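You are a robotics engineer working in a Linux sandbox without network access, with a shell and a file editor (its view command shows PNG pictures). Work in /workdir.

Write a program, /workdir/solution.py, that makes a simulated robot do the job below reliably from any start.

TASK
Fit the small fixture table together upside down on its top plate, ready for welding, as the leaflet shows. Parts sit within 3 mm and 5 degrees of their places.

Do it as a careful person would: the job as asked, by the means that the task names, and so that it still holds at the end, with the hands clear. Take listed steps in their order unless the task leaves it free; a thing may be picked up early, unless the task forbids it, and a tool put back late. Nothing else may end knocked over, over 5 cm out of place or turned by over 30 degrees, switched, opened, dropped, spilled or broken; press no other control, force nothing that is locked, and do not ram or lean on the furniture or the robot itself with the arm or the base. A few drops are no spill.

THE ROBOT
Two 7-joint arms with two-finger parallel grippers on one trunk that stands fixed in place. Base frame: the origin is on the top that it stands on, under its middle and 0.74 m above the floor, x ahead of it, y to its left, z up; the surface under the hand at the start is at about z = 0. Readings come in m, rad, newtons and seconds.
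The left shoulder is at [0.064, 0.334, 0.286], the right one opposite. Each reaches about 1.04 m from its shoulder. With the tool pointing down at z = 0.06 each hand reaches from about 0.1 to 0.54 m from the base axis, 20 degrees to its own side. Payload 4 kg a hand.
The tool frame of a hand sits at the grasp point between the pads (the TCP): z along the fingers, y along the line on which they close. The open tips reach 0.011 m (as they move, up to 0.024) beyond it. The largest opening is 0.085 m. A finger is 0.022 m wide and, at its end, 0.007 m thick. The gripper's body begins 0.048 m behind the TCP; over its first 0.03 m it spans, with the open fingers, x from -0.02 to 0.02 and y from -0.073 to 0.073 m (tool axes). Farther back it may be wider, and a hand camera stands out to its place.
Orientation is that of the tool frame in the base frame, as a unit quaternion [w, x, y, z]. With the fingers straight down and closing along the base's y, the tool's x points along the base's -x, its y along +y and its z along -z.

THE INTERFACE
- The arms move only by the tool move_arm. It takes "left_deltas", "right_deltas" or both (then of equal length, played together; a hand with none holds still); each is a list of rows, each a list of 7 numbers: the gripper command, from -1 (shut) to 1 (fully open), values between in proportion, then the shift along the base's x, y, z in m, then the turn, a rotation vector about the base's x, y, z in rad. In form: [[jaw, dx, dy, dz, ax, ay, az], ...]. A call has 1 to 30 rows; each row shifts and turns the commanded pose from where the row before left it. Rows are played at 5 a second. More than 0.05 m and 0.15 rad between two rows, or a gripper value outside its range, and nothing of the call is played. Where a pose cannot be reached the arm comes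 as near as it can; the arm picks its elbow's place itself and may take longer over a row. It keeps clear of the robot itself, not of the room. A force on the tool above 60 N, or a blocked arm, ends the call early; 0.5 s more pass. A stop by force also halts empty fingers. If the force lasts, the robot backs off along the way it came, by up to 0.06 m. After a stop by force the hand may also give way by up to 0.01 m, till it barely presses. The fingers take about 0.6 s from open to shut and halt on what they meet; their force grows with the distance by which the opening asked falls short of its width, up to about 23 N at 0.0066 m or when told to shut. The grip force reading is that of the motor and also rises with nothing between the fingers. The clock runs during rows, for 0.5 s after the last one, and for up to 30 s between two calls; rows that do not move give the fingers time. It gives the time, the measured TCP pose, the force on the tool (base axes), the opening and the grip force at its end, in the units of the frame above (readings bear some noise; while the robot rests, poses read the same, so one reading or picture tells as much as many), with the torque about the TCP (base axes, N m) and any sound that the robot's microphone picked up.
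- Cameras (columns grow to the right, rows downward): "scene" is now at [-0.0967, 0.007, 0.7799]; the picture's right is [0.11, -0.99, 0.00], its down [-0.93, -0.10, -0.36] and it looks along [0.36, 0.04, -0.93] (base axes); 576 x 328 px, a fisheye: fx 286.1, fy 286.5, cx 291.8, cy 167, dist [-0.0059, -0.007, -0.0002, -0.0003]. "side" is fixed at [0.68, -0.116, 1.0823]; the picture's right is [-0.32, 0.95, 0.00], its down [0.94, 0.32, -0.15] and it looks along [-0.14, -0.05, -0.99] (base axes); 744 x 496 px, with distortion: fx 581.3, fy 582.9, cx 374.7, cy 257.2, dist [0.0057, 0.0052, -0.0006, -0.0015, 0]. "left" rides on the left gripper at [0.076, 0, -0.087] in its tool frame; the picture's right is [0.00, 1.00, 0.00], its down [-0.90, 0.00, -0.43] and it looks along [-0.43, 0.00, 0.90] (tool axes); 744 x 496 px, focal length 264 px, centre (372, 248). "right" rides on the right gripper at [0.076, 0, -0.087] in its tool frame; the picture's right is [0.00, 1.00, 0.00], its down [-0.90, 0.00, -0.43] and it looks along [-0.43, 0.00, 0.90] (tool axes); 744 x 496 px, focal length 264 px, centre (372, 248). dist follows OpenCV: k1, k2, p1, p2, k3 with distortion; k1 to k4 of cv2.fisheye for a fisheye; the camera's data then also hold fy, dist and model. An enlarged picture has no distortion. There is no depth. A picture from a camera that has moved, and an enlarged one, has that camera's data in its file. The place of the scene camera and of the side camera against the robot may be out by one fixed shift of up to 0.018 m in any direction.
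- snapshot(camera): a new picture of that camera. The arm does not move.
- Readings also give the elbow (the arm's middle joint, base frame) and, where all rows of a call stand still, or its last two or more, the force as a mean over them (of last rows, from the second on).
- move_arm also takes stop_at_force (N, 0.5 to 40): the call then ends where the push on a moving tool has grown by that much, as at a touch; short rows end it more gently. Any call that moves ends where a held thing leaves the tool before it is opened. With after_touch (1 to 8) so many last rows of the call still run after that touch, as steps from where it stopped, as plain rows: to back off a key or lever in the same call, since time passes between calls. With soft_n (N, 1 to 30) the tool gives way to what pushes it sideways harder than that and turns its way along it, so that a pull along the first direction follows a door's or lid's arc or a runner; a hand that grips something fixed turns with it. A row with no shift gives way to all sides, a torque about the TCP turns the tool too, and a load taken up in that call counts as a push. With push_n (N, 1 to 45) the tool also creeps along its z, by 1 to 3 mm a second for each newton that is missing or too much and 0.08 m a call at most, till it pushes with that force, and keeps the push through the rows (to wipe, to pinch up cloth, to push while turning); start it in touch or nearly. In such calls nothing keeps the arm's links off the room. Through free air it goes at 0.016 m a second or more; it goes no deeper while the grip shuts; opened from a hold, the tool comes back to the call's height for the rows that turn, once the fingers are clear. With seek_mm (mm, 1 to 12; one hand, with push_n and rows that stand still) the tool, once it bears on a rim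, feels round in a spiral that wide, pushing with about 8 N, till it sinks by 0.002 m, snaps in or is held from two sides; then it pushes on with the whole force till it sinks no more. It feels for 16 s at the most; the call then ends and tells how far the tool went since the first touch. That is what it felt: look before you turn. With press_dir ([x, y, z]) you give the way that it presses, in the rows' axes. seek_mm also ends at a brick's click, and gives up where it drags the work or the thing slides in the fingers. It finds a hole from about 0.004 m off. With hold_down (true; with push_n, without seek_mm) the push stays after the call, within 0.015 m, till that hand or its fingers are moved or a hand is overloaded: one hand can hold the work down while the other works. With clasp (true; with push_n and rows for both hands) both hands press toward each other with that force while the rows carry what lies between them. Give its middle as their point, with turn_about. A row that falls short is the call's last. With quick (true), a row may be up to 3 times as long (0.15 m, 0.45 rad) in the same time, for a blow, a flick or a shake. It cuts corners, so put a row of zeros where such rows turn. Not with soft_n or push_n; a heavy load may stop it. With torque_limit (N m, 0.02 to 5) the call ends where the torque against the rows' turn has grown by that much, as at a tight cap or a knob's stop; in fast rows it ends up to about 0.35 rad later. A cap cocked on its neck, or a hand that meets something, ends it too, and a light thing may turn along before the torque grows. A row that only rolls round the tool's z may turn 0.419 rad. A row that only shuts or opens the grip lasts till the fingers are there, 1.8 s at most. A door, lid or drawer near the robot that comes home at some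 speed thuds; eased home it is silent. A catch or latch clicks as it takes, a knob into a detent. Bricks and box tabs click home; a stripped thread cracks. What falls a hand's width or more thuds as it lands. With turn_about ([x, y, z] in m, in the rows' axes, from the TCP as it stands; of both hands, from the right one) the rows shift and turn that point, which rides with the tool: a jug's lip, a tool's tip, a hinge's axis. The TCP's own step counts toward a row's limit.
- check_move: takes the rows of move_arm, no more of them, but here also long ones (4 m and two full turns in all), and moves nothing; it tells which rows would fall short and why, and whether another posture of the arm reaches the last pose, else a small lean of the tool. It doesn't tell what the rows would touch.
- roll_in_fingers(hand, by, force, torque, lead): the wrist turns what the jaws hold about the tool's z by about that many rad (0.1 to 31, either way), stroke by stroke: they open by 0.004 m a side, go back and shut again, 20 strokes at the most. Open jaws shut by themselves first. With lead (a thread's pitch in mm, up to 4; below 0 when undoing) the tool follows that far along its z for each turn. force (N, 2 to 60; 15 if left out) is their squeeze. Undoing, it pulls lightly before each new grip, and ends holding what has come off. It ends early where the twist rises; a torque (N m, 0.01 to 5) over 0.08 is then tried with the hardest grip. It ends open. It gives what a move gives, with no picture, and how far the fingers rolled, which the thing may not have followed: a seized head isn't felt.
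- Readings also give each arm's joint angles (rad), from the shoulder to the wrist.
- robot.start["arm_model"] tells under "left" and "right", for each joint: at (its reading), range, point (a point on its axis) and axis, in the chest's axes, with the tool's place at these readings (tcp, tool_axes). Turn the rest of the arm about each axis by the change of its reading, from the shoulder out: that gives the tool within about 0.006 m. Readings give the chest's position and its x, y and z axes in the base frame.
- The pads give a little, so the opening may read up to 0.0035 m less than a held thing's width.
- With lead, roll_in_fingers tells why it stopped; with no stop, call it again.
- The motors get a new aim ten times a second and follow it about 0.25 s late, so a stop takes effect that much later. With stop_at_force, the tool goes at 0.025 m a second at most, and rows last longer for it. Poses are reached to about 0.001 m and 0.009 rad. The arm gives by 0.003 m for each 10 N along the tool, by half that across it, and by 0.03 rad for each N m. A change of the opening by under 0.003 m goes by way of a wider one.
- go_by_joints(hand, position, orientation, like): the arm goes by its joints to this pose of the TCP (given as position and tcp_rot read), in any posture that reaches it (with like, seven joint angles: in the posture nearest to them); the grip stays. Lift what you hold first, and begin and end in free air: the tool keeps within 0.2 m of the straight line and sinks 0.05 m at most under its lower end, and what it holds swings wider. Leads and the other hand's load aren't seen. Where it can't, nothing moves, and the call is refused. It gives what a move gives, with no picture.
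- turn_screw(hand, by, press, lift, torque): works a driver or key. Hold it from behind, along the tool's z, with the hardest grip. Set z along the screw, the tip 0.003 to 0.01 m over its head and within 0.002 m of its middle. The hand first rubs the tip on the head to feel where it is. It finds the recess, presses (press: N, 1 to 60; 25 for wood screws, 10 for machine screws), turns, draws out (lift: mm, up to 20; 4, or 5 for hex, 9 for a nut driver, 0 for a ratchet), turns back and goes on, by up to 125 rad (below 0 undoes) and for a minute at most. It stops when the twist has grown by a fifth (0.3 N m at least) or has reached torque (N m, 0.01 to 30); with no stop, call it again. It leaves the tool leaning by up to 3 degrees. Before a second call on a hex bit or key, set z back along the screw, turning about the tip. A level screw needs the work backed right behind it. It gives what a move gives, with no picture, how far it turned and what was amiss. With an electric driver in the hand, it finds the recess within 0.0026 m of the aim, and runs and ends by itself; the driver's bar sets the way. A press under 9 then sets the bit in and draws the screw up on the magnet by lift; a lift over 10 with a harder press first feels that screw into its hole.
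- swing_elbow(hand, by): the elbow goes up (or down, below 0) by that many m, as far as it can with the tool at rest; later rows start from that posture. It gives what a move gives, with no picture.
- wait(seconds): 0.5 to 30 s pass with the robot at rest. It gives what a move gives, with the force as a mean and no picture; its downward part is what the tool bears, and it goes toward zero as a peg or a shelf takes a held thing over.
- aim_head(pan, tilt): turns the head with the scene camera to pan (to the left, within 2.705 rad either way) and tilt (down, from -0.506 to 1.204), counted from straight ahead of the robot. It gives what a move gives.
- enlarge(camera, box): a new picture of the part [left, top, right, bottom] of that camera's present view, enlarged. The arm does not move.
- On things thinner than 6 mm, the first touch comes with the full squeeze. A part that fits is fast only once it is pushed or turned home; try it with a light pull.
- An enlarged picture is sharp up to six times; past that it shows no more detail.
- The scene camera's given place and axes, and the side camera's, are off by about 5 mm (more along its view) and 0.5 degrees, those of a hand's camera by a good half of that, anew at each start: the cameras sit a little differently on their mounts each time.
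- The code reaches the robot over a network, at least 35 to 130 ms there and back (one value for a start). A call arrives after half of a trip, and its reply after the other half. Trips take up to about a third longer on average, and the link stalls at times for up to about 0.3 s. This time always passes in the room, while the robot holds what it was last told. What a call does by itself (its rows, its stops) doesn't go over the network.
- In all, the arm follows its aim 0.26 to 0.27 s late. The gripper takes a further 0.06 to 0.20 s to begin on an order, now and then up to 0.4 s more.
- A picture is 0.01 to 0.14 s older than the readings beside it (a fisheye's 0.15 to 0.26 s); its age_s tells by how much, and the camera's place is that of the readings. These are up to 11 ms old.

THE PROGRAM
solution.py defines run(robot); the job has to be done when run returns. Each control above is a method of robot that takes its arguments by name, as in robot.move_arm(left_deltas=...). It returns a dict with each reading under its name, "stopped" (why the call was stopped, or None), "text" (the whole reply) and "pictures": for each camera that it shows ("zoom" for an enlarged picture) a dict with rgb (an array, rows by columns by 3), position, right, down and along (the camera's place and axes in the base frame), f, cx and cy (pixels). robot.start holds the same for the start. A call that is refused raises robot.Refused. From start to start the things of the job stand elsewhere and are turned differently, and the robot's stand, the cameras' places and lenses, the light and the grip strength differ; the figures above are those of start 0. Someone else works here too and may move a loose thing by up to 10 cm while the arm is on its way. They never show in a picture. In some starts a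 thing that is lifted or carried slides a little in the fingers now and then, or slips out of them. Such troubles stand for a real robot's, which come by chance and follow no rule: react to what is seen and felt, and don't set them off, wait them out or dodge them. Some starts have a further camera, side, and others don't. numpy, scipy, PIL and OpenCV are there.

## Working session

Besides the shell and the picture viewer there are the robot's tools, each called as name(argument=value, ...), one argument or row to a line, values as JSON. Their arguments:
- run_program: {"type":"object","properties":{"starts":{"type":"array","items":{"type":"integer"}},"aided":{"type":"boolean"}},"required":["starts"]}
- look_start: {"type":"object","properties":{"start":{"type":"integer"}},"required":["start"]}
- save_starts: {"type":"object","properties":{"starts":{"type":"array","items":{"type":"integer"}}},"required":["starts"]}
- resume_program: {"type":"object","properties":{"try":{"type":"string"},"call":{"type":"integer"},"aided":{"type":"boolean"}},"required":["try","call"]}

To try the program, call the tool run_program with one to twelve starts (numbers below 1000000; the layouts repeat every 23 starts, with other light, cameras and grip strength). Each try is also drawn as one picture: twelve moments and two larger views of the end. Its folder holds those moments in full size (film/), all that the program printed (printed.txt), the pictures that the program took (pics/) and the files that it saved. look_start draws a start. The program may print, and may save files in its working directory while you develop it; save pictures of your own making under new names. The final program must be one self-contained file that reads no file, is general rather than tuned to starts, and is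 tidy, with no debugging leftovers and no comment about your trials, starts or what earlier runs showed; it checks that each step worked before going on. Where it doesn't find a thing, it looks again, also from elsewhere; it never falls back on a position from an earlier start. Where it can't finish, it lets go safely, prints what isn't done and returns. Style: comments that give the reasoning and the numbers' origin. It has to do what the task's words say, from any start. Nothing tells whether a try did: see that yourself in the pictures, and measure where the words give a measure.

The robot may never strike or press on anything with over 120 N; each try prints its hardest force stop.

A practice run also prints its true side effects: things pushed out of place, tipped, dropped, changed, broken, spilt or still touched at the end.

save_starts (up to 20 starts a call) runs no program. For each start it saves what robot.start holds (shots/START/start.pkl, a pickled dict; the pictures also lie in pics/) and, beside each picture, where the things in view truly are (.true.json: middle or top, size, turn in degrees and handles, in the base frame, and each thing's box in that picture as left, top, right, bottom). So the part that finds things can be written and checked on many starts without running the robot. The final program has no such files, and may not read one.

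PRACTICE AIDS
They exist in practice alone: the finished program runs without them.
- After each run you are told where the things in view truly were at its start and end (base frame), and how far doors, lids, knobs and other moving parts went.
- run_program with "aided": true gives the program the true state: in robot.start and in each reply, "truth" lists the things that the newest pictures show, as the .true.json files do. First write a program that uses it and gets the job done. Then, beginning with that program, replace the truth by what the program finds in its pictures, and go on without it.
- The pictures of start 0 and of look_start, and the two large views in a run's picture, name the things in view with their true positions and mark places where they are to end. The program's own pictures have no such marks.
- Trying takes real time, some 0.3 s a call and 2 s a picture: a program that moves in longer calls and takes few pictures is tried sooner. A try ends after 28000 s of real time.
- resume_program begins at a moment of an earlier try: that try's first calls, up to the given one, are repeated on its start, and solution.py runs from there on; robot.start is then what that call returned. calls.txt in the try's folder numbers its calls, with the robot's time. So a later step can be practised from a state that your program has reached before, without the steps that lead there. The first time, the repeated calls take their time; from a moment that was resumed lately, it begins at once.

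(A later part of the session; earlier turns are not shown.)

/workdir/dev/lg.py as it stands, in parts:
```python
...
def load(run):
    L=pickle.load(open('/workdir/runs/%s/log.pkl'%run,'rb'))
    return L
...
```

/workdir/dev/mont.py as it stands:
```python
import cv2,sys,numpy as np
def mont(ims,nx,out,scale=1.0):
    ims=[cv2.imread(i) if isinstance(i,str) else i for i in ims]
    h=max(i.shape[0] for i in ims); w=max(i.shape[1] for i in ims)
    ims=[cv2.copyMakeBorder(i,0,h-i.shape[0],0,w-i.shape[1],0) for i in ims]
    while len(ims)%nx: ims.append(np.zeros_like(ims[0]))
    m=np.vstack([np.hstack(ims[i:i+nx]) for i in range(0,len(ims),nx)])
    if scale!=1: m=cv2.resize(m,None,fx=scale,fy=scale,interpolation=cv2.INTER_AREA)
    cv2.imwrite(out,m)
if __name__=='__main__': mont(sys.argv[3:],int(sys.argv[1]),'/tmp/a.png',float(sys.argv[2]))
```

```bash
cd /workdir && cat dev/s/50_job.py
```

```text
# ---------------------------------------------------------------- the job

ENTRY = {LONG: 0.004, SHORT: 0.036, FRAME: 0.036}       # how far above its seat a part first meets others
LOOSE = {LONG: 0.008, SHORT: 0.008, FRAME: 0.035}       # opening that only keeps it from toppling

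# How far a pose may be off in a fit (shifts, then turns, in the thing's own axes).
ON_BENCH = (0.02, 0.02, 1e-4, 1e-4, 1e-4, 0.1)
STANDING = {LONG: (0.01, 0.01, 3e-4, 0.05, 0.002, 0.05), SHORT: (0.01, 0.01, 3e-4, 0.05, 0.002, 0.05),
            FRAME: (0.01, 0.01, 3e-4, 0.003, 0.002, 0.05)}
SEATED = (0.002, 0.002, 0.004, 0.03, 0.03, 0.01)
ANYHOW = (0.01, 0.01, 0.01, 0.3, 0.1, 0.1)
GOOD = 0.6          # share of a thing's edges that must match


class GiveUp(Exception):
    """The job cannot go on."""


class Dropped(Exception):
    """The part is not between the fingers."""


def leaflet_in(view, known):
    """The leaflet, laid over the largest pale patch of the picture, and how well the two overlap."""
    pale = np.uint8((view.mask['steel'] > 0.5) & (view.rgb.min(2) > 0.9 * 133))
    for thing in known:
        pale[view.cover(thing)] = 0
    pale = cv2.morphologyEx(cv2.morphologyEx(pale, cv2.MORPH_OPEN, np.ones((3, 3))), cv2.MORPH_CLOSE, np.ones((9, 9)))
    patches = cv2.findContours(pale, cv2.RETR_EXTERNAL, cv2.CHAIN_APPROX_NONE)[0]
    if not patches:
        return None, 0
    patch = np.float32(cv2.convexHull(max(patches, key=cv2.contourArea)))
    corners = [(x, y, z) for x in (-0.21, 0.21) for y, z in EASEL]
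    picture = np.float32([(0, 0), (1, 0), (1, 1), (0, 1)]) * np.float32(pale.shape[::-1])

    def mismatch(x):
        hull = cv2.convexHull(np.float32(view.project(level((x[0], x[1], 0), x[2])(corners))))
        common, shown = (cv2.intersectConvexConvex(hull, other)[0] for other in (patch, picture))
        return -common / (shown + cv2.contourArea(patch) - common + 1)

    ray = view.camera.R @ np.r_[(patch.mean((0, 1)) - view.centre) / view.f, 1]
    middle = view.camera.p + ray * (0.1 - view.camera.p[2]) / ray[2]
    seeds = [np.r_[middle[:2], yaw] for yaw in np.arange(12) * np.pi / 6]
    best = min((minimize(mismatch, x, method='Nelder-Mead', options={
        'initial_simplex': np.vstack([x, x + np.diag([0.03, 0.03, 0.2])])}) for x in seeds), key=lambda r: r.fun)
    return Thing(LEAFLET, level((*best.x[:2], 0), best.x[2])), -best.fun


def plate_in(view, around, radius, others, give=ON_BENCH):
    best, found = GOOD - 0.15, None
    for pose in view.bars(PLATE, 0.005, around, radius, 4):
        plate = Thing(PLATE, pose + -0.0025 * UP)
        match = np.mean(fit(plate, [view], others, give, 0.01))
        if match > best:
            best, found = match, plate
    return found


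class Job:
    def __init__(self, robot):
        self.robot, self.arm, self.scene = robot, None, None
        self.held = self.in_hand = None         # the part in the fingers; its pose in tool axes

    # -- going and looking

    def travel(self, goal, floor=0.0):
        arm = self.arm
        for _ in range(2):
            legs = self.scene.route(goal, self.held and Thing(self.held.shape, self.in_hand), floor)
            if legs is None:
                raise GiveUp('there is no clear way for the hand')
            arm.follow(legs)
            self.check_hold()
            if not arm.astray():
                return
            # A joint is at its stop, or something was met: rise clear and take the usual posture.
            arm.own_up()
            arm.move([arm.within_reach(Pose(at_height(arm.aim.p, max(0.33, arm.aim.p[2])), arm.aim.R))])
            arm.by_joints(arm.elbow_up(arm.within_reach(Pose(at_height(goal.p, 0.33), goal.R))))
            self.check_hold()
        raise GiveUp('the arm does not reach where it has to')

    def look(self, target, yaws, lean, distance, above=0.3, floor=0.0):
        """A list with one view of the target, from farther off where there is no room; empty if none can be had."""
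        arm = self.arm
        arm.jaw = OPEN      # open fingers leave the picture's middle free
        for farther, yaw in itertools.product(np.arange(0, 0.2, 0.03), yaws):
            pose = arm.facing(target, yaw, lean, distance + farther, above)
            if (arm.reaches(pose) and abs(arm.twist(pose)) < 2.6 and pose.p[2] > floor
                    and self.scene.room(Thing(hand_shape(0.085), pose)) > 0.02):
                self.travel(pose, floor)
                return [arm.view()]
        return []

    def crosswise(self, pose):
        """The hand's two yaws that lay a thing's length across the picture, the less twisted one first."""
        azimuth = self.arm.azimuth(pose.p)
        twist = wrap(2 * (bearing(pose.R[:, 0]) + np.pi / 2 - azimuth)) / 2
        return azimuth + twist, azimuth + twist - np.copysign(np.pi, twist)

    def both_sides(self, pose, floor=0.0):
        """Two views of a long thing, from 20 degrees to either side of it."""
        return [view for lean in (-0.2, 0.5) for view in self.look(pose.p, self.crosswise(pose), lean, 0.27, floor=floor)]

    def head_view(self, pan, tilt):
        """The middle of the fisheye's picture, enlarged to be rid of its distortion."""
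        self.robot.aim_head(pan=pan, tilt=tilt)
        return View(self.robot.enlarge(camera='scene', box=[132, 7, 452, 327])['pictures']['zoom'])

    # -- finding things

    def survey(self):
        """Finds the plate with the head, measures it and the hand's camera on it, then finds all else."""
        arms = [Arm(self.robot, side) for side in ('left', 'right')]
        for arm in arms:
            arm.move([arm.within_reach(arm.pose + 0.08 * UP)])      # a move by joints may sink 0.05 m
            arm.park()
        for pan, tilt in ((0, 1.1), (0.5, 1.0), (-0.5, 1.0), (0, 0.8)):
            head = self.head_view(pan, tilt)
            plate = plate_in(head, 0.45 * heading(pan), 0.45, [], (0.02, 0.02, 0.02, 0.02, 0.02, 0.1))
            if plate:
                break
        else:
            raise GiveUp('the plate was not found')
        rough = plate.pose
        arm = self.arm = min(arms, key=lambda arm: np.linalg.norm(arm.shoulder - rough.p))
        scene = self.scene = Scene(arm, plate)
        arm.by_joints(arm.elbow_up(Pose(at_height(rough.p, 0.33), down(arm.azimuth(rough.p), 0.3))))
        wide = self.calibrate() or self.calibrate()
        if not wide:
            raise GiveUp('the plate could not be measured')
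        # The head's own error is taken out by making it agree about the plate.
        head.camera = plate.pose @ (rough @ ENDWISE[int(rough.R[:, 0] @ plate.pose.R[:, 0] < 0)]).inverse() @ head.camera
        scene.ground = wide + [head]
        leaflet, overlap = leaflet_in(head, scene.things())
        if overlap > 0.6:
            scene.fixed.append(leaflet)
        for shape in (FRAME, LONG, SHORT):
            self.find_standing(shape)

    def calibrate(self):
        """Views of the plate from several sides and heights tell its pose and the camera's mount apart.

        Opposite yaws show the mount's shift, two heights its tilt, and two views from over the
        plate's ends its roll. Gives the high views, which also show the bench all round.
        """
        arm, plate, views = self.arm, self.scene.plate, []
        near, far = self.crosswise(plate.pose)
        for shift, share, lean, distance, above in ((0, 0, 0.35, 0.42, 0), (-0.18, 0, 0.15, 0.4, 0.3), (0.18, 0, 0.15, 0.4, 0.3),
                                                    (0, 1, 0.35, 0.42, 0), (0, 0.8, 0.2, 0.24, 0), (0, 0.4, 0.1, 0.2, 0), (0, 0, 0.2, 0.24, 0)):
            first = not views
            views += self.look(plate.pose((shift, 0, 0)), [near + share * (far - near)], lean, distance, above, 0.29 * (distance > 0.3))
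            if first and views:
                found = plate_in(views[0], plate.pose.p, 0.15, []) or plate
                plate.pose = level(at_height(found.pose.p, 0.0025), bearing(found.pose.R[:, 0]))
        if len(views) < 5:
            return None
        fit(plate, views, [], ON_BENCH, 0.01, calibrate=True)
        if min(fit(plate, views, [], ON_BENCH, 0.003, calibrate=True)) < 0.7:
            return None
        error = views[0].given.inverse() @ views[0].camera
        arm.correction = np.r_[error.p, rotvec(error.R)]
        return [view for view in views if view.camera.p[2] > 0.3]

    def measure(self, part, views, give, reach=0.006):
        """Fits a part that is roughly known; gives the share of its edges that match, where its ends
        and notches, which are few and less sure, count for a third."""
        if not views:
            return 0
        others = self.scene.things(part)
        fit(part, views, others, give, reach)
        slide(part, views, others, 0.025)
        lengthwise, cross = fit(part, views, others, give, 0.003)
        return min((2 * lengthwise + cross) / 3, cross + 0.25)

    def add_standing(self, shape, view, around, radius):
        """Adds the parts of that shape that stand upright in the view and are not known yet."""
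        scene = self.scene
        for pose in view.bars(shape, 0.1 if shape is FRAME else 0.026, around, radius, 12) if scene.missing(shape) else ():
            part = Thing(shape, Pose(at_height(pose.p, STANDS[shape]), pose.R))
            if (scene.missing(shape) and all(part.gap(other) > 0.004 for other in scene.things())
                    and self.measure(part, [view], STANDING[shape]) > GOOD + 0.1
                    and all(part.gap(other) > 0.002 for other in scene.things())):
                scene.loose.append(part)

    def stops(self, around):
        """Points to look down at, one after the other: the given one, then a ring round it."""
        return [at_height(around, 0) + radius * heading(k * np.pi / 3) for radius, k in [(0, 0)] + [(0.25, k) for k in range(6)]]

    def find_standing(self, shape):
        """Finds all parts of that shape as they are laid out, and the ribs' rack by them."""
        scene = self.scene
        for view in scene.ground:
            self.add_standing(shape, view, scene.plate.pose.p, 0.48)
        for target in [part.pose.p for part in scene.parts(shape)[:1]] + self.stops(scene.plate.pose.p):
            if scene.missing(shape):
                for view in self.look(target, [self.arm.azimuth(target)], 0.3, 0.42, floor=0.29):
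                    self.add_standing(shape, view, target, 0.3)
        if scene.missing(shape):
            raise GiveUp(f'a {shape.name} was not found')
        for part in scene.parts(shape):
            before = part.pose
            if self.measure(part, scene.ground[:-1], STANDING[shape], 0.004) < GOOD:
                part.pose = before
        if shape is not FRAME:
            poses = [part.pose for part in scene.parts(shape)]
            along = sum(pose.R[:, 0] * np.sign(pose.R[:, 0] @ poses[0].R[:, 0]) for pose in poses)
            middle = np.mean([pose((0, 0, -0.009)) for pose in poses], axis=0)      # where the combs hold them
            scene.racks[shape] = Thing(RACK[shape], level(at_height(middle, 0), bearing(along)))

    def track_plate(self, views):
        """Measures the plate anew; it is loose, and what is fitted moves with it."""
        scene, plate = self.scene, self.scene.plate
        before, others = plate.pose, scene.things(plate)
        if self.held:
            others.append(Thing(self.held.shape, self.arm.pose @ self.in_hand))
        for again in (False, True) if views else ():
            found = plate_in(views[0], before.p, 0.15, others) if again else plate
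            if found:
                plate.pose = found.pose @ ENDWISE[int(found.pose.R[:, 0] @ before.R[:, 0] < 0)]
                if np.mean(fit(plate, views, others, ON_BENCH)) > GOOD:
                    for index, part in scene.fitted.items():
                        part.pose = scene.place(index)
                    return True
        plate.pose = before
        return False

    def at_place(self, part, index):
        """Whether the part is at that place: the job allows 3 mm and 5 degrees, and less is asked here."""
        offs = [self.scene.place(index).inverse() @ part.pose @ end for end in ENDWISE]
        return part.shape is PLACES[index][0] and any(
            np.linalg.norm(off.p) < 0.0025 and np.linalg.norm(rotvec(off.R)) < np.radians(4.5) for off in offs)

    def note(self, part):
        """Enters a part that has been measured: as fitted if it is at an open place, else as loose."""
        scene = self.scene
        scene.forget(part)
        for index in range(len(PLACES)):
            if index not in scene.fitted and self.at_place(part, index):
                scene.fitted[index], part.pose = part, scene.place(index)
                return
        scene.loose.append(part)

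    def confirm(self, part, view):
        """Whether the view agrees with where the part is believed to be; None if it shows too little of it."""
        scene = self.scene
        if len(view.outline(part, scene.things(part))[0]) < 40:
            return None
        index = next((index for index, other in scene.fitted.items() if other is part), None)
        trial = Thing(part.shape, part.pose)
        if fit(trial, [view], scene.things(part), SEATED if index is not None else ANYHOW, 0.003)[0] < 0.5:
            return False
        return self.at_place(trial, index) if index is not None else np.linalg.norm(trial.pose.p - part.pose.p) < 0.015

    def check_parts(self, views):
        """Looks more closely at each part that the views cast doubt on, and forgets one that has gone."""
        for part in self.scene.parts():
            verdicts = [self.confirm(part, view) for view in views]
            if False in verdicts and True not in verdicts:
                if self.measure(part, self.both_sides(part.pose, 0.15), ANYHOW) > GOOD:
                    self.note(part)
                else:
                    self.scene.forget(part)

    def add_fallen(self, shape, view, around):
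        """Adds a part of that shape in whatever way it lies: roughly from the view, then from both its sides."""
        scene, poses = self.scene, []
        layer = view.unexplained(shape, scene.things())
        for height in (0.025, 0.09) if shape is FRAME else (0.025,):
            poses += view.bars(shape, height, around, 0.3, 3, layer)
        for pose in poses:
            views = [view] + self.both_sides(pose, 0.15)
            line = centre_line(views, [view.unexplained(shape, scene.things()) for view in views], pose, shape)
            trials = [Thing(shape, line @ rolled(roll) @ Pose(-MIDDLE[shape] * UP)) for roll in np.arange(-6, 7) * np.pi / 9]
            matches = [self.measure(trial, views, ANYHOW, 0.008) for trial in trials]
            part = trials[np.argmax(matches)]
            if max(matches) > GOOD and not any(in_line(part.pose, other.pose, 0.003) for other in scene.parts(shape)):
                self.note(part)
                return True
        return False

    def find_lost(self, around):
        """Searches for the parts that are missing, outward from a point. What fell may have moved others."""
        scene = self.scene
        for target in self.stops(around):
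            views = self.look(target, self.crosswise(level(target, bearing(scene.plate.pose.R[:, 0]))), 0.2, 0.38, floor=0.2)
            self.track_plate(views)
            for check in (True, False):
                for view, shape in itertools.product(views, (FRAME, SHORT, LONG)):
                    while scene.missing(shape) and self.add_fallen(shape, view, target):
                        pass
                if check:
                    self.check_parts(views)
            if len(scene.parts()) == len(PLACES):
                return
        raise GiveUp('a part is lost')

    def inspect(self, plan):
        """Measures the part from close by; tells whether it is still about where the plan has it."""
        part, before = plan.part, plan.part.pose
        if self.scene.stands(part):     # seen edge on, between the fingers
            yaw = bearing(plan.grip.pose.R[:, 0])
            views = self.look(part.pose((0, 0, part.shape.high[2])), (yaw, yaw + np.pi), 0.2, 0.27, 0)
            if self.measure(part, views, STANDING[part.shape]) > GOOD:
                return np.linalg.norm(part.pose.p - before.p) < 0.01
            part.pose = before
        if self.measure(part, self.both_sides(before), ANYHOW) > GOOD:
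            return np.linalg.norm(part.pose.p - before.p) < 0.01
        self.scene.forget(part)
        self.find_lost(before.p)
        return False

    # -- handling

    def check_hold(self):
        if self.held and self.arm.opening < self.held.shape.high[1]:        # half the part's thickness
            raise Dropped

    def pick(self, part, grip):
        """Grips the part and eases it off its support; tells whether the fingers got there."""
        arm, start, take = self.arm, grip.start, grip.pose @ grip.tool
        back = arm.within_reach(start @ Pose(-RUN_UP * UP))
        arm.jaw = jaw_for(grip.width)
        self.travel(back)
        if grip.upright or part.shape is FRAME:
            blocked = arm.feel(start, 8)
        else:
            # The tips go down to what the rib lies on, then back by as much as they reach out in shutting.
            touched = arm.feel(start @ Pose(0.006 * UP), 4)
            blocked = (start.inverse() @ arm.pose).p[2] < -0.002
            start = take = start @ Pose(((start.inverse() @ arm.pose).p[2] - 0.0013 * touched) * UP)
            arm.move([take])
        if blocked:
            arm.move([back], step=0.015)
            return False
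        if np.linalg.norm(take.p - start.p) > 0.001:    # the hand rises with the edge that it lifts
            for share in np.linspace(0.25, 1, 4):
                arm.jaw = jaw_for(grip.width + share * (LOOSE[part.shape] - grip.width))
                arm.move([start + share * (take.p - start.p + 0.004 * UP)])
        arm.grip(SHUT)
        # The pads centre and square the part; only the errors in their plane stay in the grip.
        slip = (grip.pose @ grip.tool).inverse() @ arm.pose
        self.in_hand = (grip.tool @ Pose(slip.p * (1, 0, 1), turn(rotvec(slip.R) * (0, 1, 0)))).inverse()
        self.scene.forget(part)
        self.held = part
        self.check_hold()
        way = grip.pose.R[:, 2] if grip.pose.R[2, 2] > 0.97 else UP     # out of a slot in the part's own plane
        arm.move([arm.within_reach(arm.aim + 0.022 * way)], step=0.008)
        self.check_hold()
        return True

    def let_go(self, width):
        """Opens, and draws the fingers off along their length."""
        arm, self.held = self.arm, None
        arm.grip(jaw_for(width))
        arm.move([arm.within_reach(arm.aim @ Pose(-RUN_UP * UP))], step=0.02)

    def set_down(self, spot, width):
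        """Lowers the held part onto the bench or a rack till it bears there."""
        part, tool = self.held, spot @ self.in_hand.inverse()
        self.travel(tool + SLACK * UP)
        self.arm.feel(tool + -0.004 * UP)
        self.check_hold()
        self.let_go(width)
        part.pose = spot
        self.scene.loose.append(part)

    def seat(self, place, sure):
        """Lowers the held part into its place on the plate; tells whether it went home.

        sure: whether the part's height in the fingers is known.
        """
        arm, plate, shape = self.arm, self.scene.plate, self.held.shape
        for attempt in range(5):
            for rise in (0, 0.06):
                self.travel(plate.pose @ place @ self.in_hand.inverse() + (max(ENTRY.values()) + SLACK + 0.01 + rise) * UP)
                if self.track_plate([arm.view()]):
                    break
            tool = plate.pose @ place @ self.in_hand.inverse()
            gate = tool + (ENTRY[shape] + 0.003) * UP
            if sure:
                arm.move([gate + SLACK * UP])
                self.check_hold()
                if not arm.feel(gate) and self.work_home(tool, 2 + attempt):
                    return True
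                self.check_hold()
            self.grip_anew(place)
            sure = True
        return False

    def work_home(self, tool, rounds):
        """Down to the first touch, then to and fro under a light push till the part sinks.

        Slots and notches leave half a millimetre to either side, less than the hand can be sure of.
        After each round the middle moves to where the hand really was, which yields to whatever guides
        the part. The push and the sideways force stay under the 10 N that would drag the plate.
        """
        arm, middle = self.arm, tool.p

        def home():
            self.check_hold()
            return arm.pose.p[2] < tool.p[2] + 0.0012       # a tab on the plate is 4 mm higher

        def sink():
            arm.move([Pose(at_height(arm.aim.p, z), tool.R) for z in (arm.aim.p[2] - 0.001, tool.p[2] - 0.003)], step=0.005, stop_at_force=5)
            return home()

        arm.own_up()
        arm.move([Pose(at_height(middle, arm.aim.p[2]), tool.R)])
        if sink():
            return True
        for count in range(rounds):
            reached = []
            for side in (1, -1):
                along, across = ((0, 0.0015), (0.0008, 0.0025), (-0.0008, 0.0025), (0.0018, 0.0012), (-0.0018, 0.0012), (0, 0.003))[count]
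                before = arm.pose.p[2]
                goal = middle + side * turn(yaw_of(tool.R) * UP) @ (along, across, 0)
                arm.move([Pose(at_height(goal, arm.aim.p[2]), tool.R)], step=0.001, push_n=6, press_dir=[0, 0, -1])
                if home() or (arm.pose.p[2] < before - 0.0015 and sink()):
                    return True
                reached.append(arm.pose.p)
            middle = np.mean(reached, axis=0)
        return False

    def grip_anew(self, place):
        """After a slide in the fingers the hand's height says nothing about the part's. So the part is
        stood beside its place, where it rests level at a known height, and gripped afresh there."""
        arm, shape = self.arm, self.held.shape
        inward = -np.sign((place.R.T @ place.p)[1])
        rest = self.scene.plate.pose @ place @ Pose((0 if shape is LONG else 0.01, 0.01 * inward, ENTRY[shape]))
        tool = self.in_hand.inverse()
        tool = rest @ Pose((*tool.p[:2], GRIP[shape][2]), tool.R)
        clear = max(tool.p[2], min(arm.pose.p[2] + ENTRY[shape], tool.p[2] + SLACK)) + 0.012
        arm.move([Pose(at_height(p, clear), tool.R) for p in (arm.aim.p, tool.p)], step=0.012)
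        self.check_hold()
        arm.feel(tool + -0.004 * UP)
        self.check_hold()
        arm.grip(jaw_for(LOOSE[shape]))
        arm.move([tool], step=0.005)
        arm.grip(SHUT)
        self.check_hold()
        self.in_hand = Pose(at_height(tool.p, arm.pose.p[2]), tool.R).inverse() @ rest

    def advance(self, index):
        """Makes one move toward filling that place, and checks what came of it."""
        scene = self.scene
        plan = scene.next_plan(index)
        if plan is None:
            raise GiveUp(f'no {PLACES[index][0].name} can be gripped')
        part, place = plan.part, scene.plate.pose.inverse() @ plan.goal
        to_plate = self.at_place(Thing(part.shape, plan.goal), index)
        if not self.inspect(plan):
            return
        plan = scene.plan(part, (scene.top_grips if plan.grip.upright else scene.side_grips)(part), [plan.goal])
        sure = part.shape is FRAME or scene.stands(part)
        if plan is None or not self.pick(part, plan.grip):
            return
        if not to_plate:
            self.set_down(plan.goal, plan.grip.width)
            return
        if not self.seat(scene.plate.pose.inverse() @ plan.goal, sure):
            raise GiveUp(f'a {part.shape.name} does not go into its place')
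        self.let_go(WIDE[part.shape] - 0.005)
        scene.fitted[index], part.pose = part, scene.place(index)
        # From over the plate's middle all its parts are seen aslant, which shows their heights.
        views = self.look(scene.plate.pose.p, self.crosswise(scene.plate.pose), 0.15, 0.3)
        self.track_plate(views)
        self.check_parts(views)

    def assemble(self):
        scene = self.scene
        for _ in range(45):     # ten parts, and room for mishaps
            if len(scene.parts()) < len(PLACES):
                self.find_lost(self.arm.pose.p)
            if len(scene.fitted) == len(PLACES):
                return
            try:
                self.advance(min(set(range(len(PLACES))) - set(scene.fitted)))
            except Dropped:
                self.held = None
                self.arm.own_up()
                self.arm.move([self.arm.within_reach(self.arm.aim + 0.06 * UP)], step=0.02)
        raise GiveUp('too many tries have failed')

    def withdraw(self):
        """Sets down what is still held, as far as it bears on something, and takes the hand clear."""
        arm = self.arm
        if self.held:
            arm.feel(Pose(at_height(arm.aim.p, 0.02), arm.aim.R))
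            self.let_go(arm.opening + 0.012)
        arm.move([arm.within_reach(Pose(at_height(arm.aim.p, max(0.3, arm.aim.p[2])), arm.aim.R))])


def run(robot):
    job = Job(robot)
    try:
        job.survey()
        job.assemble()
        print('All ten parts are seen at their places.')
    except (GiveUp, robot.Refused) as reason:
        left = [shape.name for index, (shape, _) in enumerate(PLACES) if not job.scene or index not in job.scene.fitted]
        print(f'Not done: {reason}. Not fitted: {", ".join(left)}.')
    if job.arm:
        job.withdraw()
```

```bash
cd /workdir && cat dev/s/90_dev.py; echo -------; cat dev/tv.py; echo ------; cat dev/lg.py; ls runs; ls runs/016_start24; ls shots/0 shots/0/pics
```

```text
# ================= development recorder (never part of the final file) =================
import pickle, sys, traceback, functools, time as _time
np.set_printoptions(precision=1, suppress=True, linewidth=200)
_out = open('trace.txt', 'w')
_S = dict(t=0, depth=0, truth=[], n=0, pics=[], hist=[], stack=[], job=None, r=None)
_SH = {'long rib': LONG, 'short rib': SHORT, 'red leg frame': FRAME}
def _log(*a): print('%6.1f #%d' % (_S['t'], _S['n']), ' ' * _S['depth'], *a, file=_out, flush=True)
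def _vs(th):
    c = [t for t in _S['truth'] if _SH.get(t['name'], PLATE if 'plate' in t['name'] else LEAFLET if 'leaf' in t['name'] else None) is th.shape]
    if not c: return 'no truth'
    t = min(c, key=lambda t: np.linalg.norm(t['centre'] - th.pose.p)); y = np.radians(t['yaw'])
    d = turn(-y * UP) @ (th.pose.p - t['centre']) * 1e3
    return 'vs truth %s yaw %.1f tilt %.1f/%s' % (d, np.degrees(wrap(2 * (bearing(th.pose.R[:, 0]) - y)) / 2), np.degrees(np.arccos(min(1, th.pose.R[2, 2]))), t['tilt'])
def _f(v):
    if isinstance(v, Thing): return '%s@%s' % (v.shape.name, _f(v.pose))
    if isinstance(v, Shape): return v.name
    if isinstance(v, Pose): return '(%.4f %.4f %.4f y%.1f t%.0f)' % (*v.p, np.degrees(bearing(v.R[:, 0])), np.degrees(np.arccos(np.clip(v.R[2, 2], -1, 1))))
    if isinstance(v, (float, np.floating)): return '%.2f' % v
    if isinstance(v, tuple) and len(v) < 5: return ' '.join(map(_f, v))
    if isinstance(v, (bool, np.bool_, int)) or v is None: return str(v)
    return '.'
class _Robot:
    def __init__(s, robot): s._r = robot; s.start = robot.start; s.Refused = robot.Refused; _S['truth'] = robot.start.get('truth') or []
    def __getattr__(s, name):
        def call(**kw):
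            r = getattr(s._r, name)(**kw); _S['n'] += 1; _S['t'] = r.get('time', _S['t']); _S['truth'] = r.get('truth') or _S['truth']
            job = _S['job']; read = {k: v for k, v in r.items() if k not in ('pictures', 'arm_model')}
            if 'left_position' in r: _S['r'] = read
            _S['hist'].append((name, list(_S['stack']), read))
            if name in ('snapshot', 'enlarge'):
                p = dict(r['pictures'][kw['camera'] if name == 'snapshot' else 'zoom'])
                p['jpg'] = cv2.imencode('.jpg', p.pop('rgb')[..., ::-1], [cv2.IMWRITE_JPEG_QUALITY, 96, cv2.IMWRITE_JPEG_SAMPLING_FACTOR, cv2.IMWRITE_JPEG_SAMPLING_FACTOR_444])[1]
                st = dict(corr=job.arm.correction, things=[(t.shape.name, t.pose.p, t.pose.R) for t in job.things()]) if job and job.arm else {}
                _S['pics'].append(dict(tag='/'.join(_S['stack'][-2:]), n=_S['n'], cam=kw['camera'], pic=p, read=_S['r'], truth=r.get('truth'), **st))
                _log('picture', len(_S['pics']) - 1)
            elif name == 'move_arm' and job and job.arm:
                a = job.arm; h = a.side; p = np.array(r[h + '_position']); opts = {k: v for k, v in kw.items() if 'deltas' not in k and k != 'press_dir'}
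                ex = [l for l in r['text'].split('\n') if 'short' in l or 'sound' in l or 'heard' in l or 'left the' in l]
                if opts or r['stopped'] or ex or np.linalg.norm(p - a.aim.p) > 0.006 and len(kw[h + '_deltas']) < 30:
                    _log('  move', list(opts), 'pos-aim', turn(-yaw_of(a.aim.R) * UP) @ (p - a.aim.p) * 1e3, 'z %.1f' % (p[2] * 1e3), 'F', turn(-yaw_of(a.aim.R) * UP) @ r[h + '_contact_force'], 'o %.1f' % (r[h + '_opening'] * 1e3), (r['stopped'] or '')[:30], [l[:90] for l in ex] or '')
            return r
        return call
def _trace(cls, name):
    fn = getattr(cls, name)
    @functools.wraps(fn)
    def w(self, *a, **k):
        _S['job'] = self; quiet = name in ('measure', 'sits', 'track_plate', 'plan_grip', 'free_spot', 'find_plate')
        if not quiet: _log('>', name, *map(_f, a))
        _S['depth'] += 1; _S['stack'].append(name)
        try: r = fn(self, *a, **k)
        except Exception as e: _log('!', name, repr(e), [(t['centre'], t['yaw'], t['tilt']) for t in _S['truth'] if self.held and _SH.get(t['name']) is self.held.shape] if name in ('pick', 'seat', 'set_down') else ''); raise
        finally: _S['depth'] -= 1; _S['stack'].pop()
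        if name in ('measure', 'sits'):
            if name == 'sits' or r > 0.4 or 'pick' in _S['stack'][-1:]: _log('<', name, _f(r), _f(a[0]), _vs(a[0]), _f(_S.get('match')))
        elif name == 'track_plate': _log('<', name, _f(r), _f(_S.get('match')), _f(self.plate), _vs(self.plate), self.plate.error[[0, 1, 5]] * 1e4)
        elif name == 'plan_grip':
            if 'free_spot' not in _S['stack']: _log('<', name, r and 'lean %.2f tip %.2f' % (np.arcsin(r[0].R[0, 2]), np.arcsin(r[1].R[2, 1])))
        elif name == 'survey': _log('<', name, [t.shape.name[:2] for t in self.loose], [_vs(t) for t in self.fixed if t.shape is LEAFLET], self.arm.correction * 1e3)
        elif name in ('work_home', 'grip_anew', 'pick'): _log('<', name, _f(r), self.held and _vs(Thing(self.held.shape, self.arm.pose @ self.in_hand)))
        elif r is not None and name not in ('overview', 'let_go'): _log('<', name, _f(r))
        return r
    setattr(cls, name, w)
for _n in [n for n, f in vars(Job).items() if callable(f) and n[0] != '_' and n not in ('things', 'room', 'missing', 'check_hold', 'across', 'in_rack', 'on_free_bench', 'working_room', 'carry', 'clear_the_way')]: _trace(Job, _n)
_fit = fit
def fit(*a, **k):
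    r = _fit(*a, **k); _S['match'] = tuple(map(float, r)); return r
_run = run
def run(robot):
    try: _run(_Robot(robot))
    except Exception: _log(traceback.format_exc()); print('CRASH', traceback.format_exc()[-300:])
    finally:
        _log('END'); pickle.dump(_S['pics'], open('log.pkl', 'wb')); pickle.dump(_S['hist'], open('hist.pkl', 'wb'))
-------
import sys,time; sys.path.insert(0,'/workdir/dev')
from lg import *
for f in sorted(glob.glob('/workdir/dev/s/[0-8]*.py')): exec(compile(open(f).read(),f,'exec'))
np.set_printoptions(precision=2,suppress=True,linewidth=170)
SH={'long rib':LONG,'short rib':SHORT,'red leg frame':FRAME}
BY={'long rib':LONG,'short rib':SHORT,'leg frame':FRAME,'plate':PLATE,'leaflet':LEAFLET}
def view(e,corr=None):
    if corr is None: corr=e.get('corr',np.zeros(6))
    return View(pic(e),np.zeros(6) if e['cam']=='scene' else corr,None if e['cam']=='scene' else e['read'][e['cam']+'_opening'])
def known(e): return [Thing(BY[n],Pose(p,R)) for n,p,R in e['things'] if n in BY]
def tthing(t):
    return Thing(SH.get(t['name'],PLATE),level(t['centre'] if t['name'] in SH else [*t['centre'][:2],0.0025],np.radians(t['yaw'])))
def draw(v,things,others=(),z=1):
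    im=np.clip(v.rgb[...,::-1],0,255).astype('u1'); im[v.clear==0]=im[v.clear==0]//2+60
    im=cv2.resize(im,None,fx=z,fy=z,interpolation=cv2.INTER_CUBIC)
    for t in things:
        point,normal,rim,_=v.outline(t,[o for o in others if o is not t],t.shape in (LONG,SHORT)); pixel,found=v.seek(t,point,normal,rim,0); u=v.project(t.pose(point))
        ok=found&(np.abs(((u-pixel)*normal).sum(1))<1)
        for q,o in zip(u,ok): cv2.circle(im,tuple(np.int32(((q+.5)*z-.5)*16)),14,(0,255,0) if o else (255,0,255),-1,cv2.LINE_AA,4)
    return im
def diff(t,tt):
    d=tt.pose.inverse()@t.pose
    if d.R[0,0]<0: d=d@level((0,0,0),np.pi)
    return np.r_[d.p*1e3,np.degrees(rotvec(d.R))]
def calib(L):
    return next(e['corr'] for e in L if 'corr' in e and e['corr'].any())
------
import pickle,cv2,numpy as np,sys,glob
sys.path.insert(0,'/workdir/dev')
from mont import mont
def load(run):
    L=pickle.load(open('/workdir/runs/%s/log.pkl'%run,'rb'))
    return L
def pic(e):
    p=dict(e['pic'])
    if 'rgb' not in p: p['rgb']=cv2.imdecode(p['jpg'],1)[...,::-1].copy()
    return p
def bgr(e,label=True):
    im=pic(e)['rgb'][...,::-1].copy()
    if label: cv2.putText(im,e['tag'],(5,20),0,0.6,(0,255,0),2)
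    return im
003_start3
004_start3
005_start3
006_start3
007_start4
008_start4
009_start4
010_start4
011_start4
012_start0
012_start11
012_start7
013_start0
013_start1
013_start10
013_start11
013_start12
013_start2
013_start22
013_start5
013_start6
013_start7
013_start8
013_start9
014_start4
014_start9
015_start10
016_start24
016_start28
016_start30
calls.txt
film
film.png
hist.pkl
log.pkl
pics
printed.txt
solution.py
trace.txt
shots/0:
pics
start.pkl

shots/0/pics:
000_left.json
000_left.png
000_left.true.json
000_right.json
000_right.png
000_right.true.json
000_scene.json
000_scene.png
000_scene.true.json
000_side.json
000_side.png
000_side.true.json
```

View /workdir/runs/016_start24/film.png

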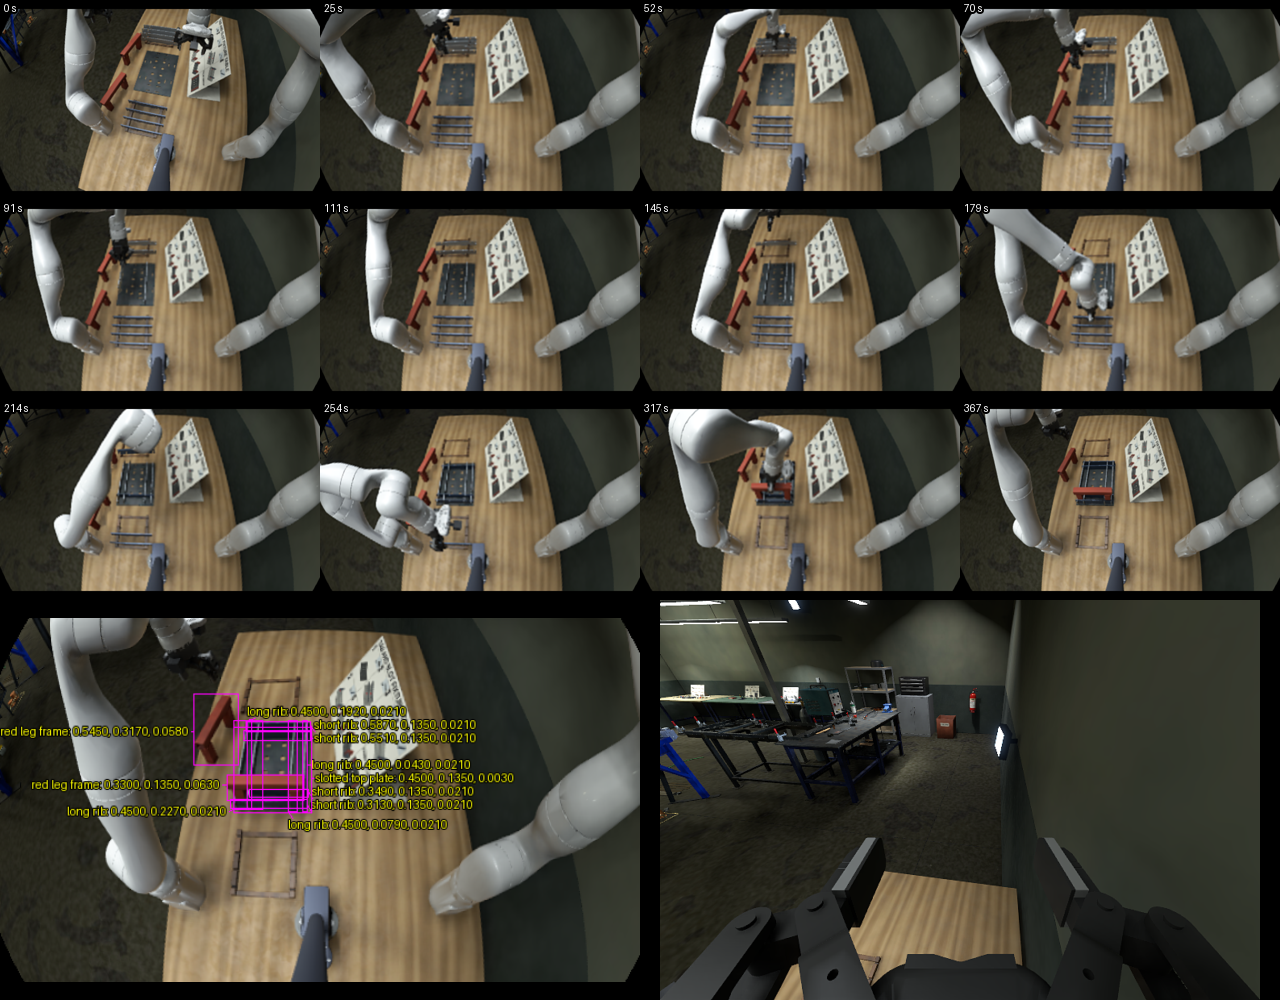

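```bash
cd /workdir && python - <<'P'
import pickle
s=pickle.load(open('shots/3/start.pkl','rb'))
print(s.keys())
import json
print(json.dumps(json.load(open('shots/3/pics/000_side.true.json')))[:3000])
L=pickle.load(open('runs/016_start24/hist.pkl','rb'))
print(L[20][0],L[20][2].keys()); print(L[20][2]['text'])
P
cat runs/016_start24/printed.txt | head -30
```

```text
dict_keys(['stopped', 'text', 'time', 'left_position', 'left_tcp_rot', 'left_contact_force', 'left_moment', 'left_opening', 'left_grasp_force', 'left_joint angles', 'left_elbow', 'right_position', 'right_tcp_rot', 'right_contact_force', 'right_moment', 'right_opening', 'right_grasp_force', 'right_joint angles', 'right_elbow', 'chest position', 'chest axes', 'head pan, tilt', 'pictures', 'arm_model'])
{"time_s": 0.0, "things": [{"name": "long rib", "centre": [0.817, 0.175, 0.024], "size": [0.296, 0.004, 0.04], "yaw": -90.0, "tilt": 0, "foot_top_z": [0.004, 0.044], "box": [196, 232, 234, 377]}, {"name": "short rib", "centre": [0.217, 0.135, 0.024], "size": [0.206, 0.004, 0.04], "yaw": -90.0, "tilt": 0, "foot_top_z": [0.004, 0.044], "box": [497, 218, 514, 253]}, {"name": "long rib", "centre": [0.772, 0.175, 0.024], "size": [0.296, 0.004, 0.04], "yaw": -90.0, "tilt": 0, "foot_top_z": [0.004, 0.044], "box": [217, 226, 257, 370]}, {"name": "short rib", "centre": [0.172, 0.135, 0.024], "size": [0.206, 0.004, 0.04], "yaw": -90.0, "tilt": 0, "foot_top_z": [0.004, 0.044], "box": [511, 192, 534, 247]}, {"name": "long rib", "centre": [0.727, 0.175, 0.024], "size": [0.296, 0.004, 0.04], "yaw": -90.0, "tilt": 0, "foot_top_z": [0.004, 0.044], "box": [240, 221, 279, 364]}, {"name": "short rib", "centre": [0.127, 0.135, 0.024], "size": [0.206, 0.004, 0.04], "yaw": -90.0, "tilt": 0, "foot_top_z": [0.004, 0.044], "box": [520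, 154, 555, 241]}, {"name": "long rib", "centre": [0.682, 0.175, 0.024], "size": [0.296, 0.004, 0.04], "yaw": -90.0, "tilt": 0, "foot_top_z": [0.004, 0.044], "box": [261, 215, 302, 358]}, {"name": "short rib", "centre": [0.082, 0.135, 0.024], "size": [0.206, 0.004, 0.04], "yaw": -90.0, "tilt": 0, "foot_top_z": [0.004, 0.044], "box": [534, 141, 576, 235]}, {"name": "red leg frame", "centre": [0.558, 0.319, 0.058], "size": [0.195, 0.03, 0.115], "yaw": 13.0, "tilt": 0, "foot_top_z": [0.0, 0.115], "box": [310, 310, 373, 367]}, {"name": "red leg frame", "centre": [0.321, 0.323, 0.058], "size": [0.195, 0.03, 0.115], "yaw": 18.0, "tilt": 0, "foot_top_z": [0.0, 0.115], "box": [442, 258, 528, 337]}, {"name": "leaflet", "centre": [0.477, -0.129, 0.133], "size": [0.42, 0.193, 0.265], "yaw": 177.0, "tilt": 0, "foot_top_z": [0.0, 0.265], "box": [213, 27, 444, 192]}, {"name": "slotted top plate", "centre": [0.45, 0.135, 0.003], "size": [0.3, 0.21, 0.005], "yaw": -180.0, "tilt": 0, "foot_top_z": [0.0, 0.005], "box": [303, 175, 471, 306]}]}
move_arm dict_keys(['stopped', 'text', 'time', 'left_position', 'left_tcp_rot', 'left_contact_force', 'left_moment', 'left_opening', 'left_grasp_force', 'left_joint angles', 'left_elbow', 'right_position', 'right_tcp_rot', 'right_contact_force', 'right_moment', 'right_opening', 'right_grasp_force', 'right_joint angles', 'right_elbow', "left joints allow a turn about the tool's z of", 'chest position', 'chest axes', 'head pan, tilt', 'truth'])
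time: 50.8
left_position: [0.7272, 0.1659, 0.036]
left_tcp_rot: [0.001, 0.709, -0.705, -0.001]
left_contact_force: [-0.3, 0.1, -0.1]
left_moment: [0.0, 0.0, 0.02]
left_opening: 0.0214
left_grasp_force: 0.2
left_joint angles: [0.08, 1.246, -0.585, 0.693, 0.571, 1.311, 1.112]
left_elbow: [0.4564, 0.3041, 0.4252]
right_position: [0.6357, -0.2424, 0.8257]
right_tcp_rot: [-0.05, 0.757, 0.057, 0.65]
right_contact_force: [0.4, -0.2, 0.5]
right_moment: [-0.01, 0.01, -0.03]
right_opening: 0.0851
right_grasp_force: 0.1
right_joint angles: [0.291, 0.019, 0.152, 0.997, -0.019, 0.709, 0.012]
right_elbow: [0.0682, -0.3346, 0.707]
left joints allow a turn about the tool's z of: [2.094, -4.538]
chest position: [-0.0001, -0.0002, 0.286]
chest axes: [[1.0, 0.0, 0.0], [0.0, 1.0, 0.0], [0.0, 0.0, 1.0]]
head pan, tilt: [0.002, 1.1]
Not done: a leg frame could not be fitted; 9 of 10 parts are fitted.
```

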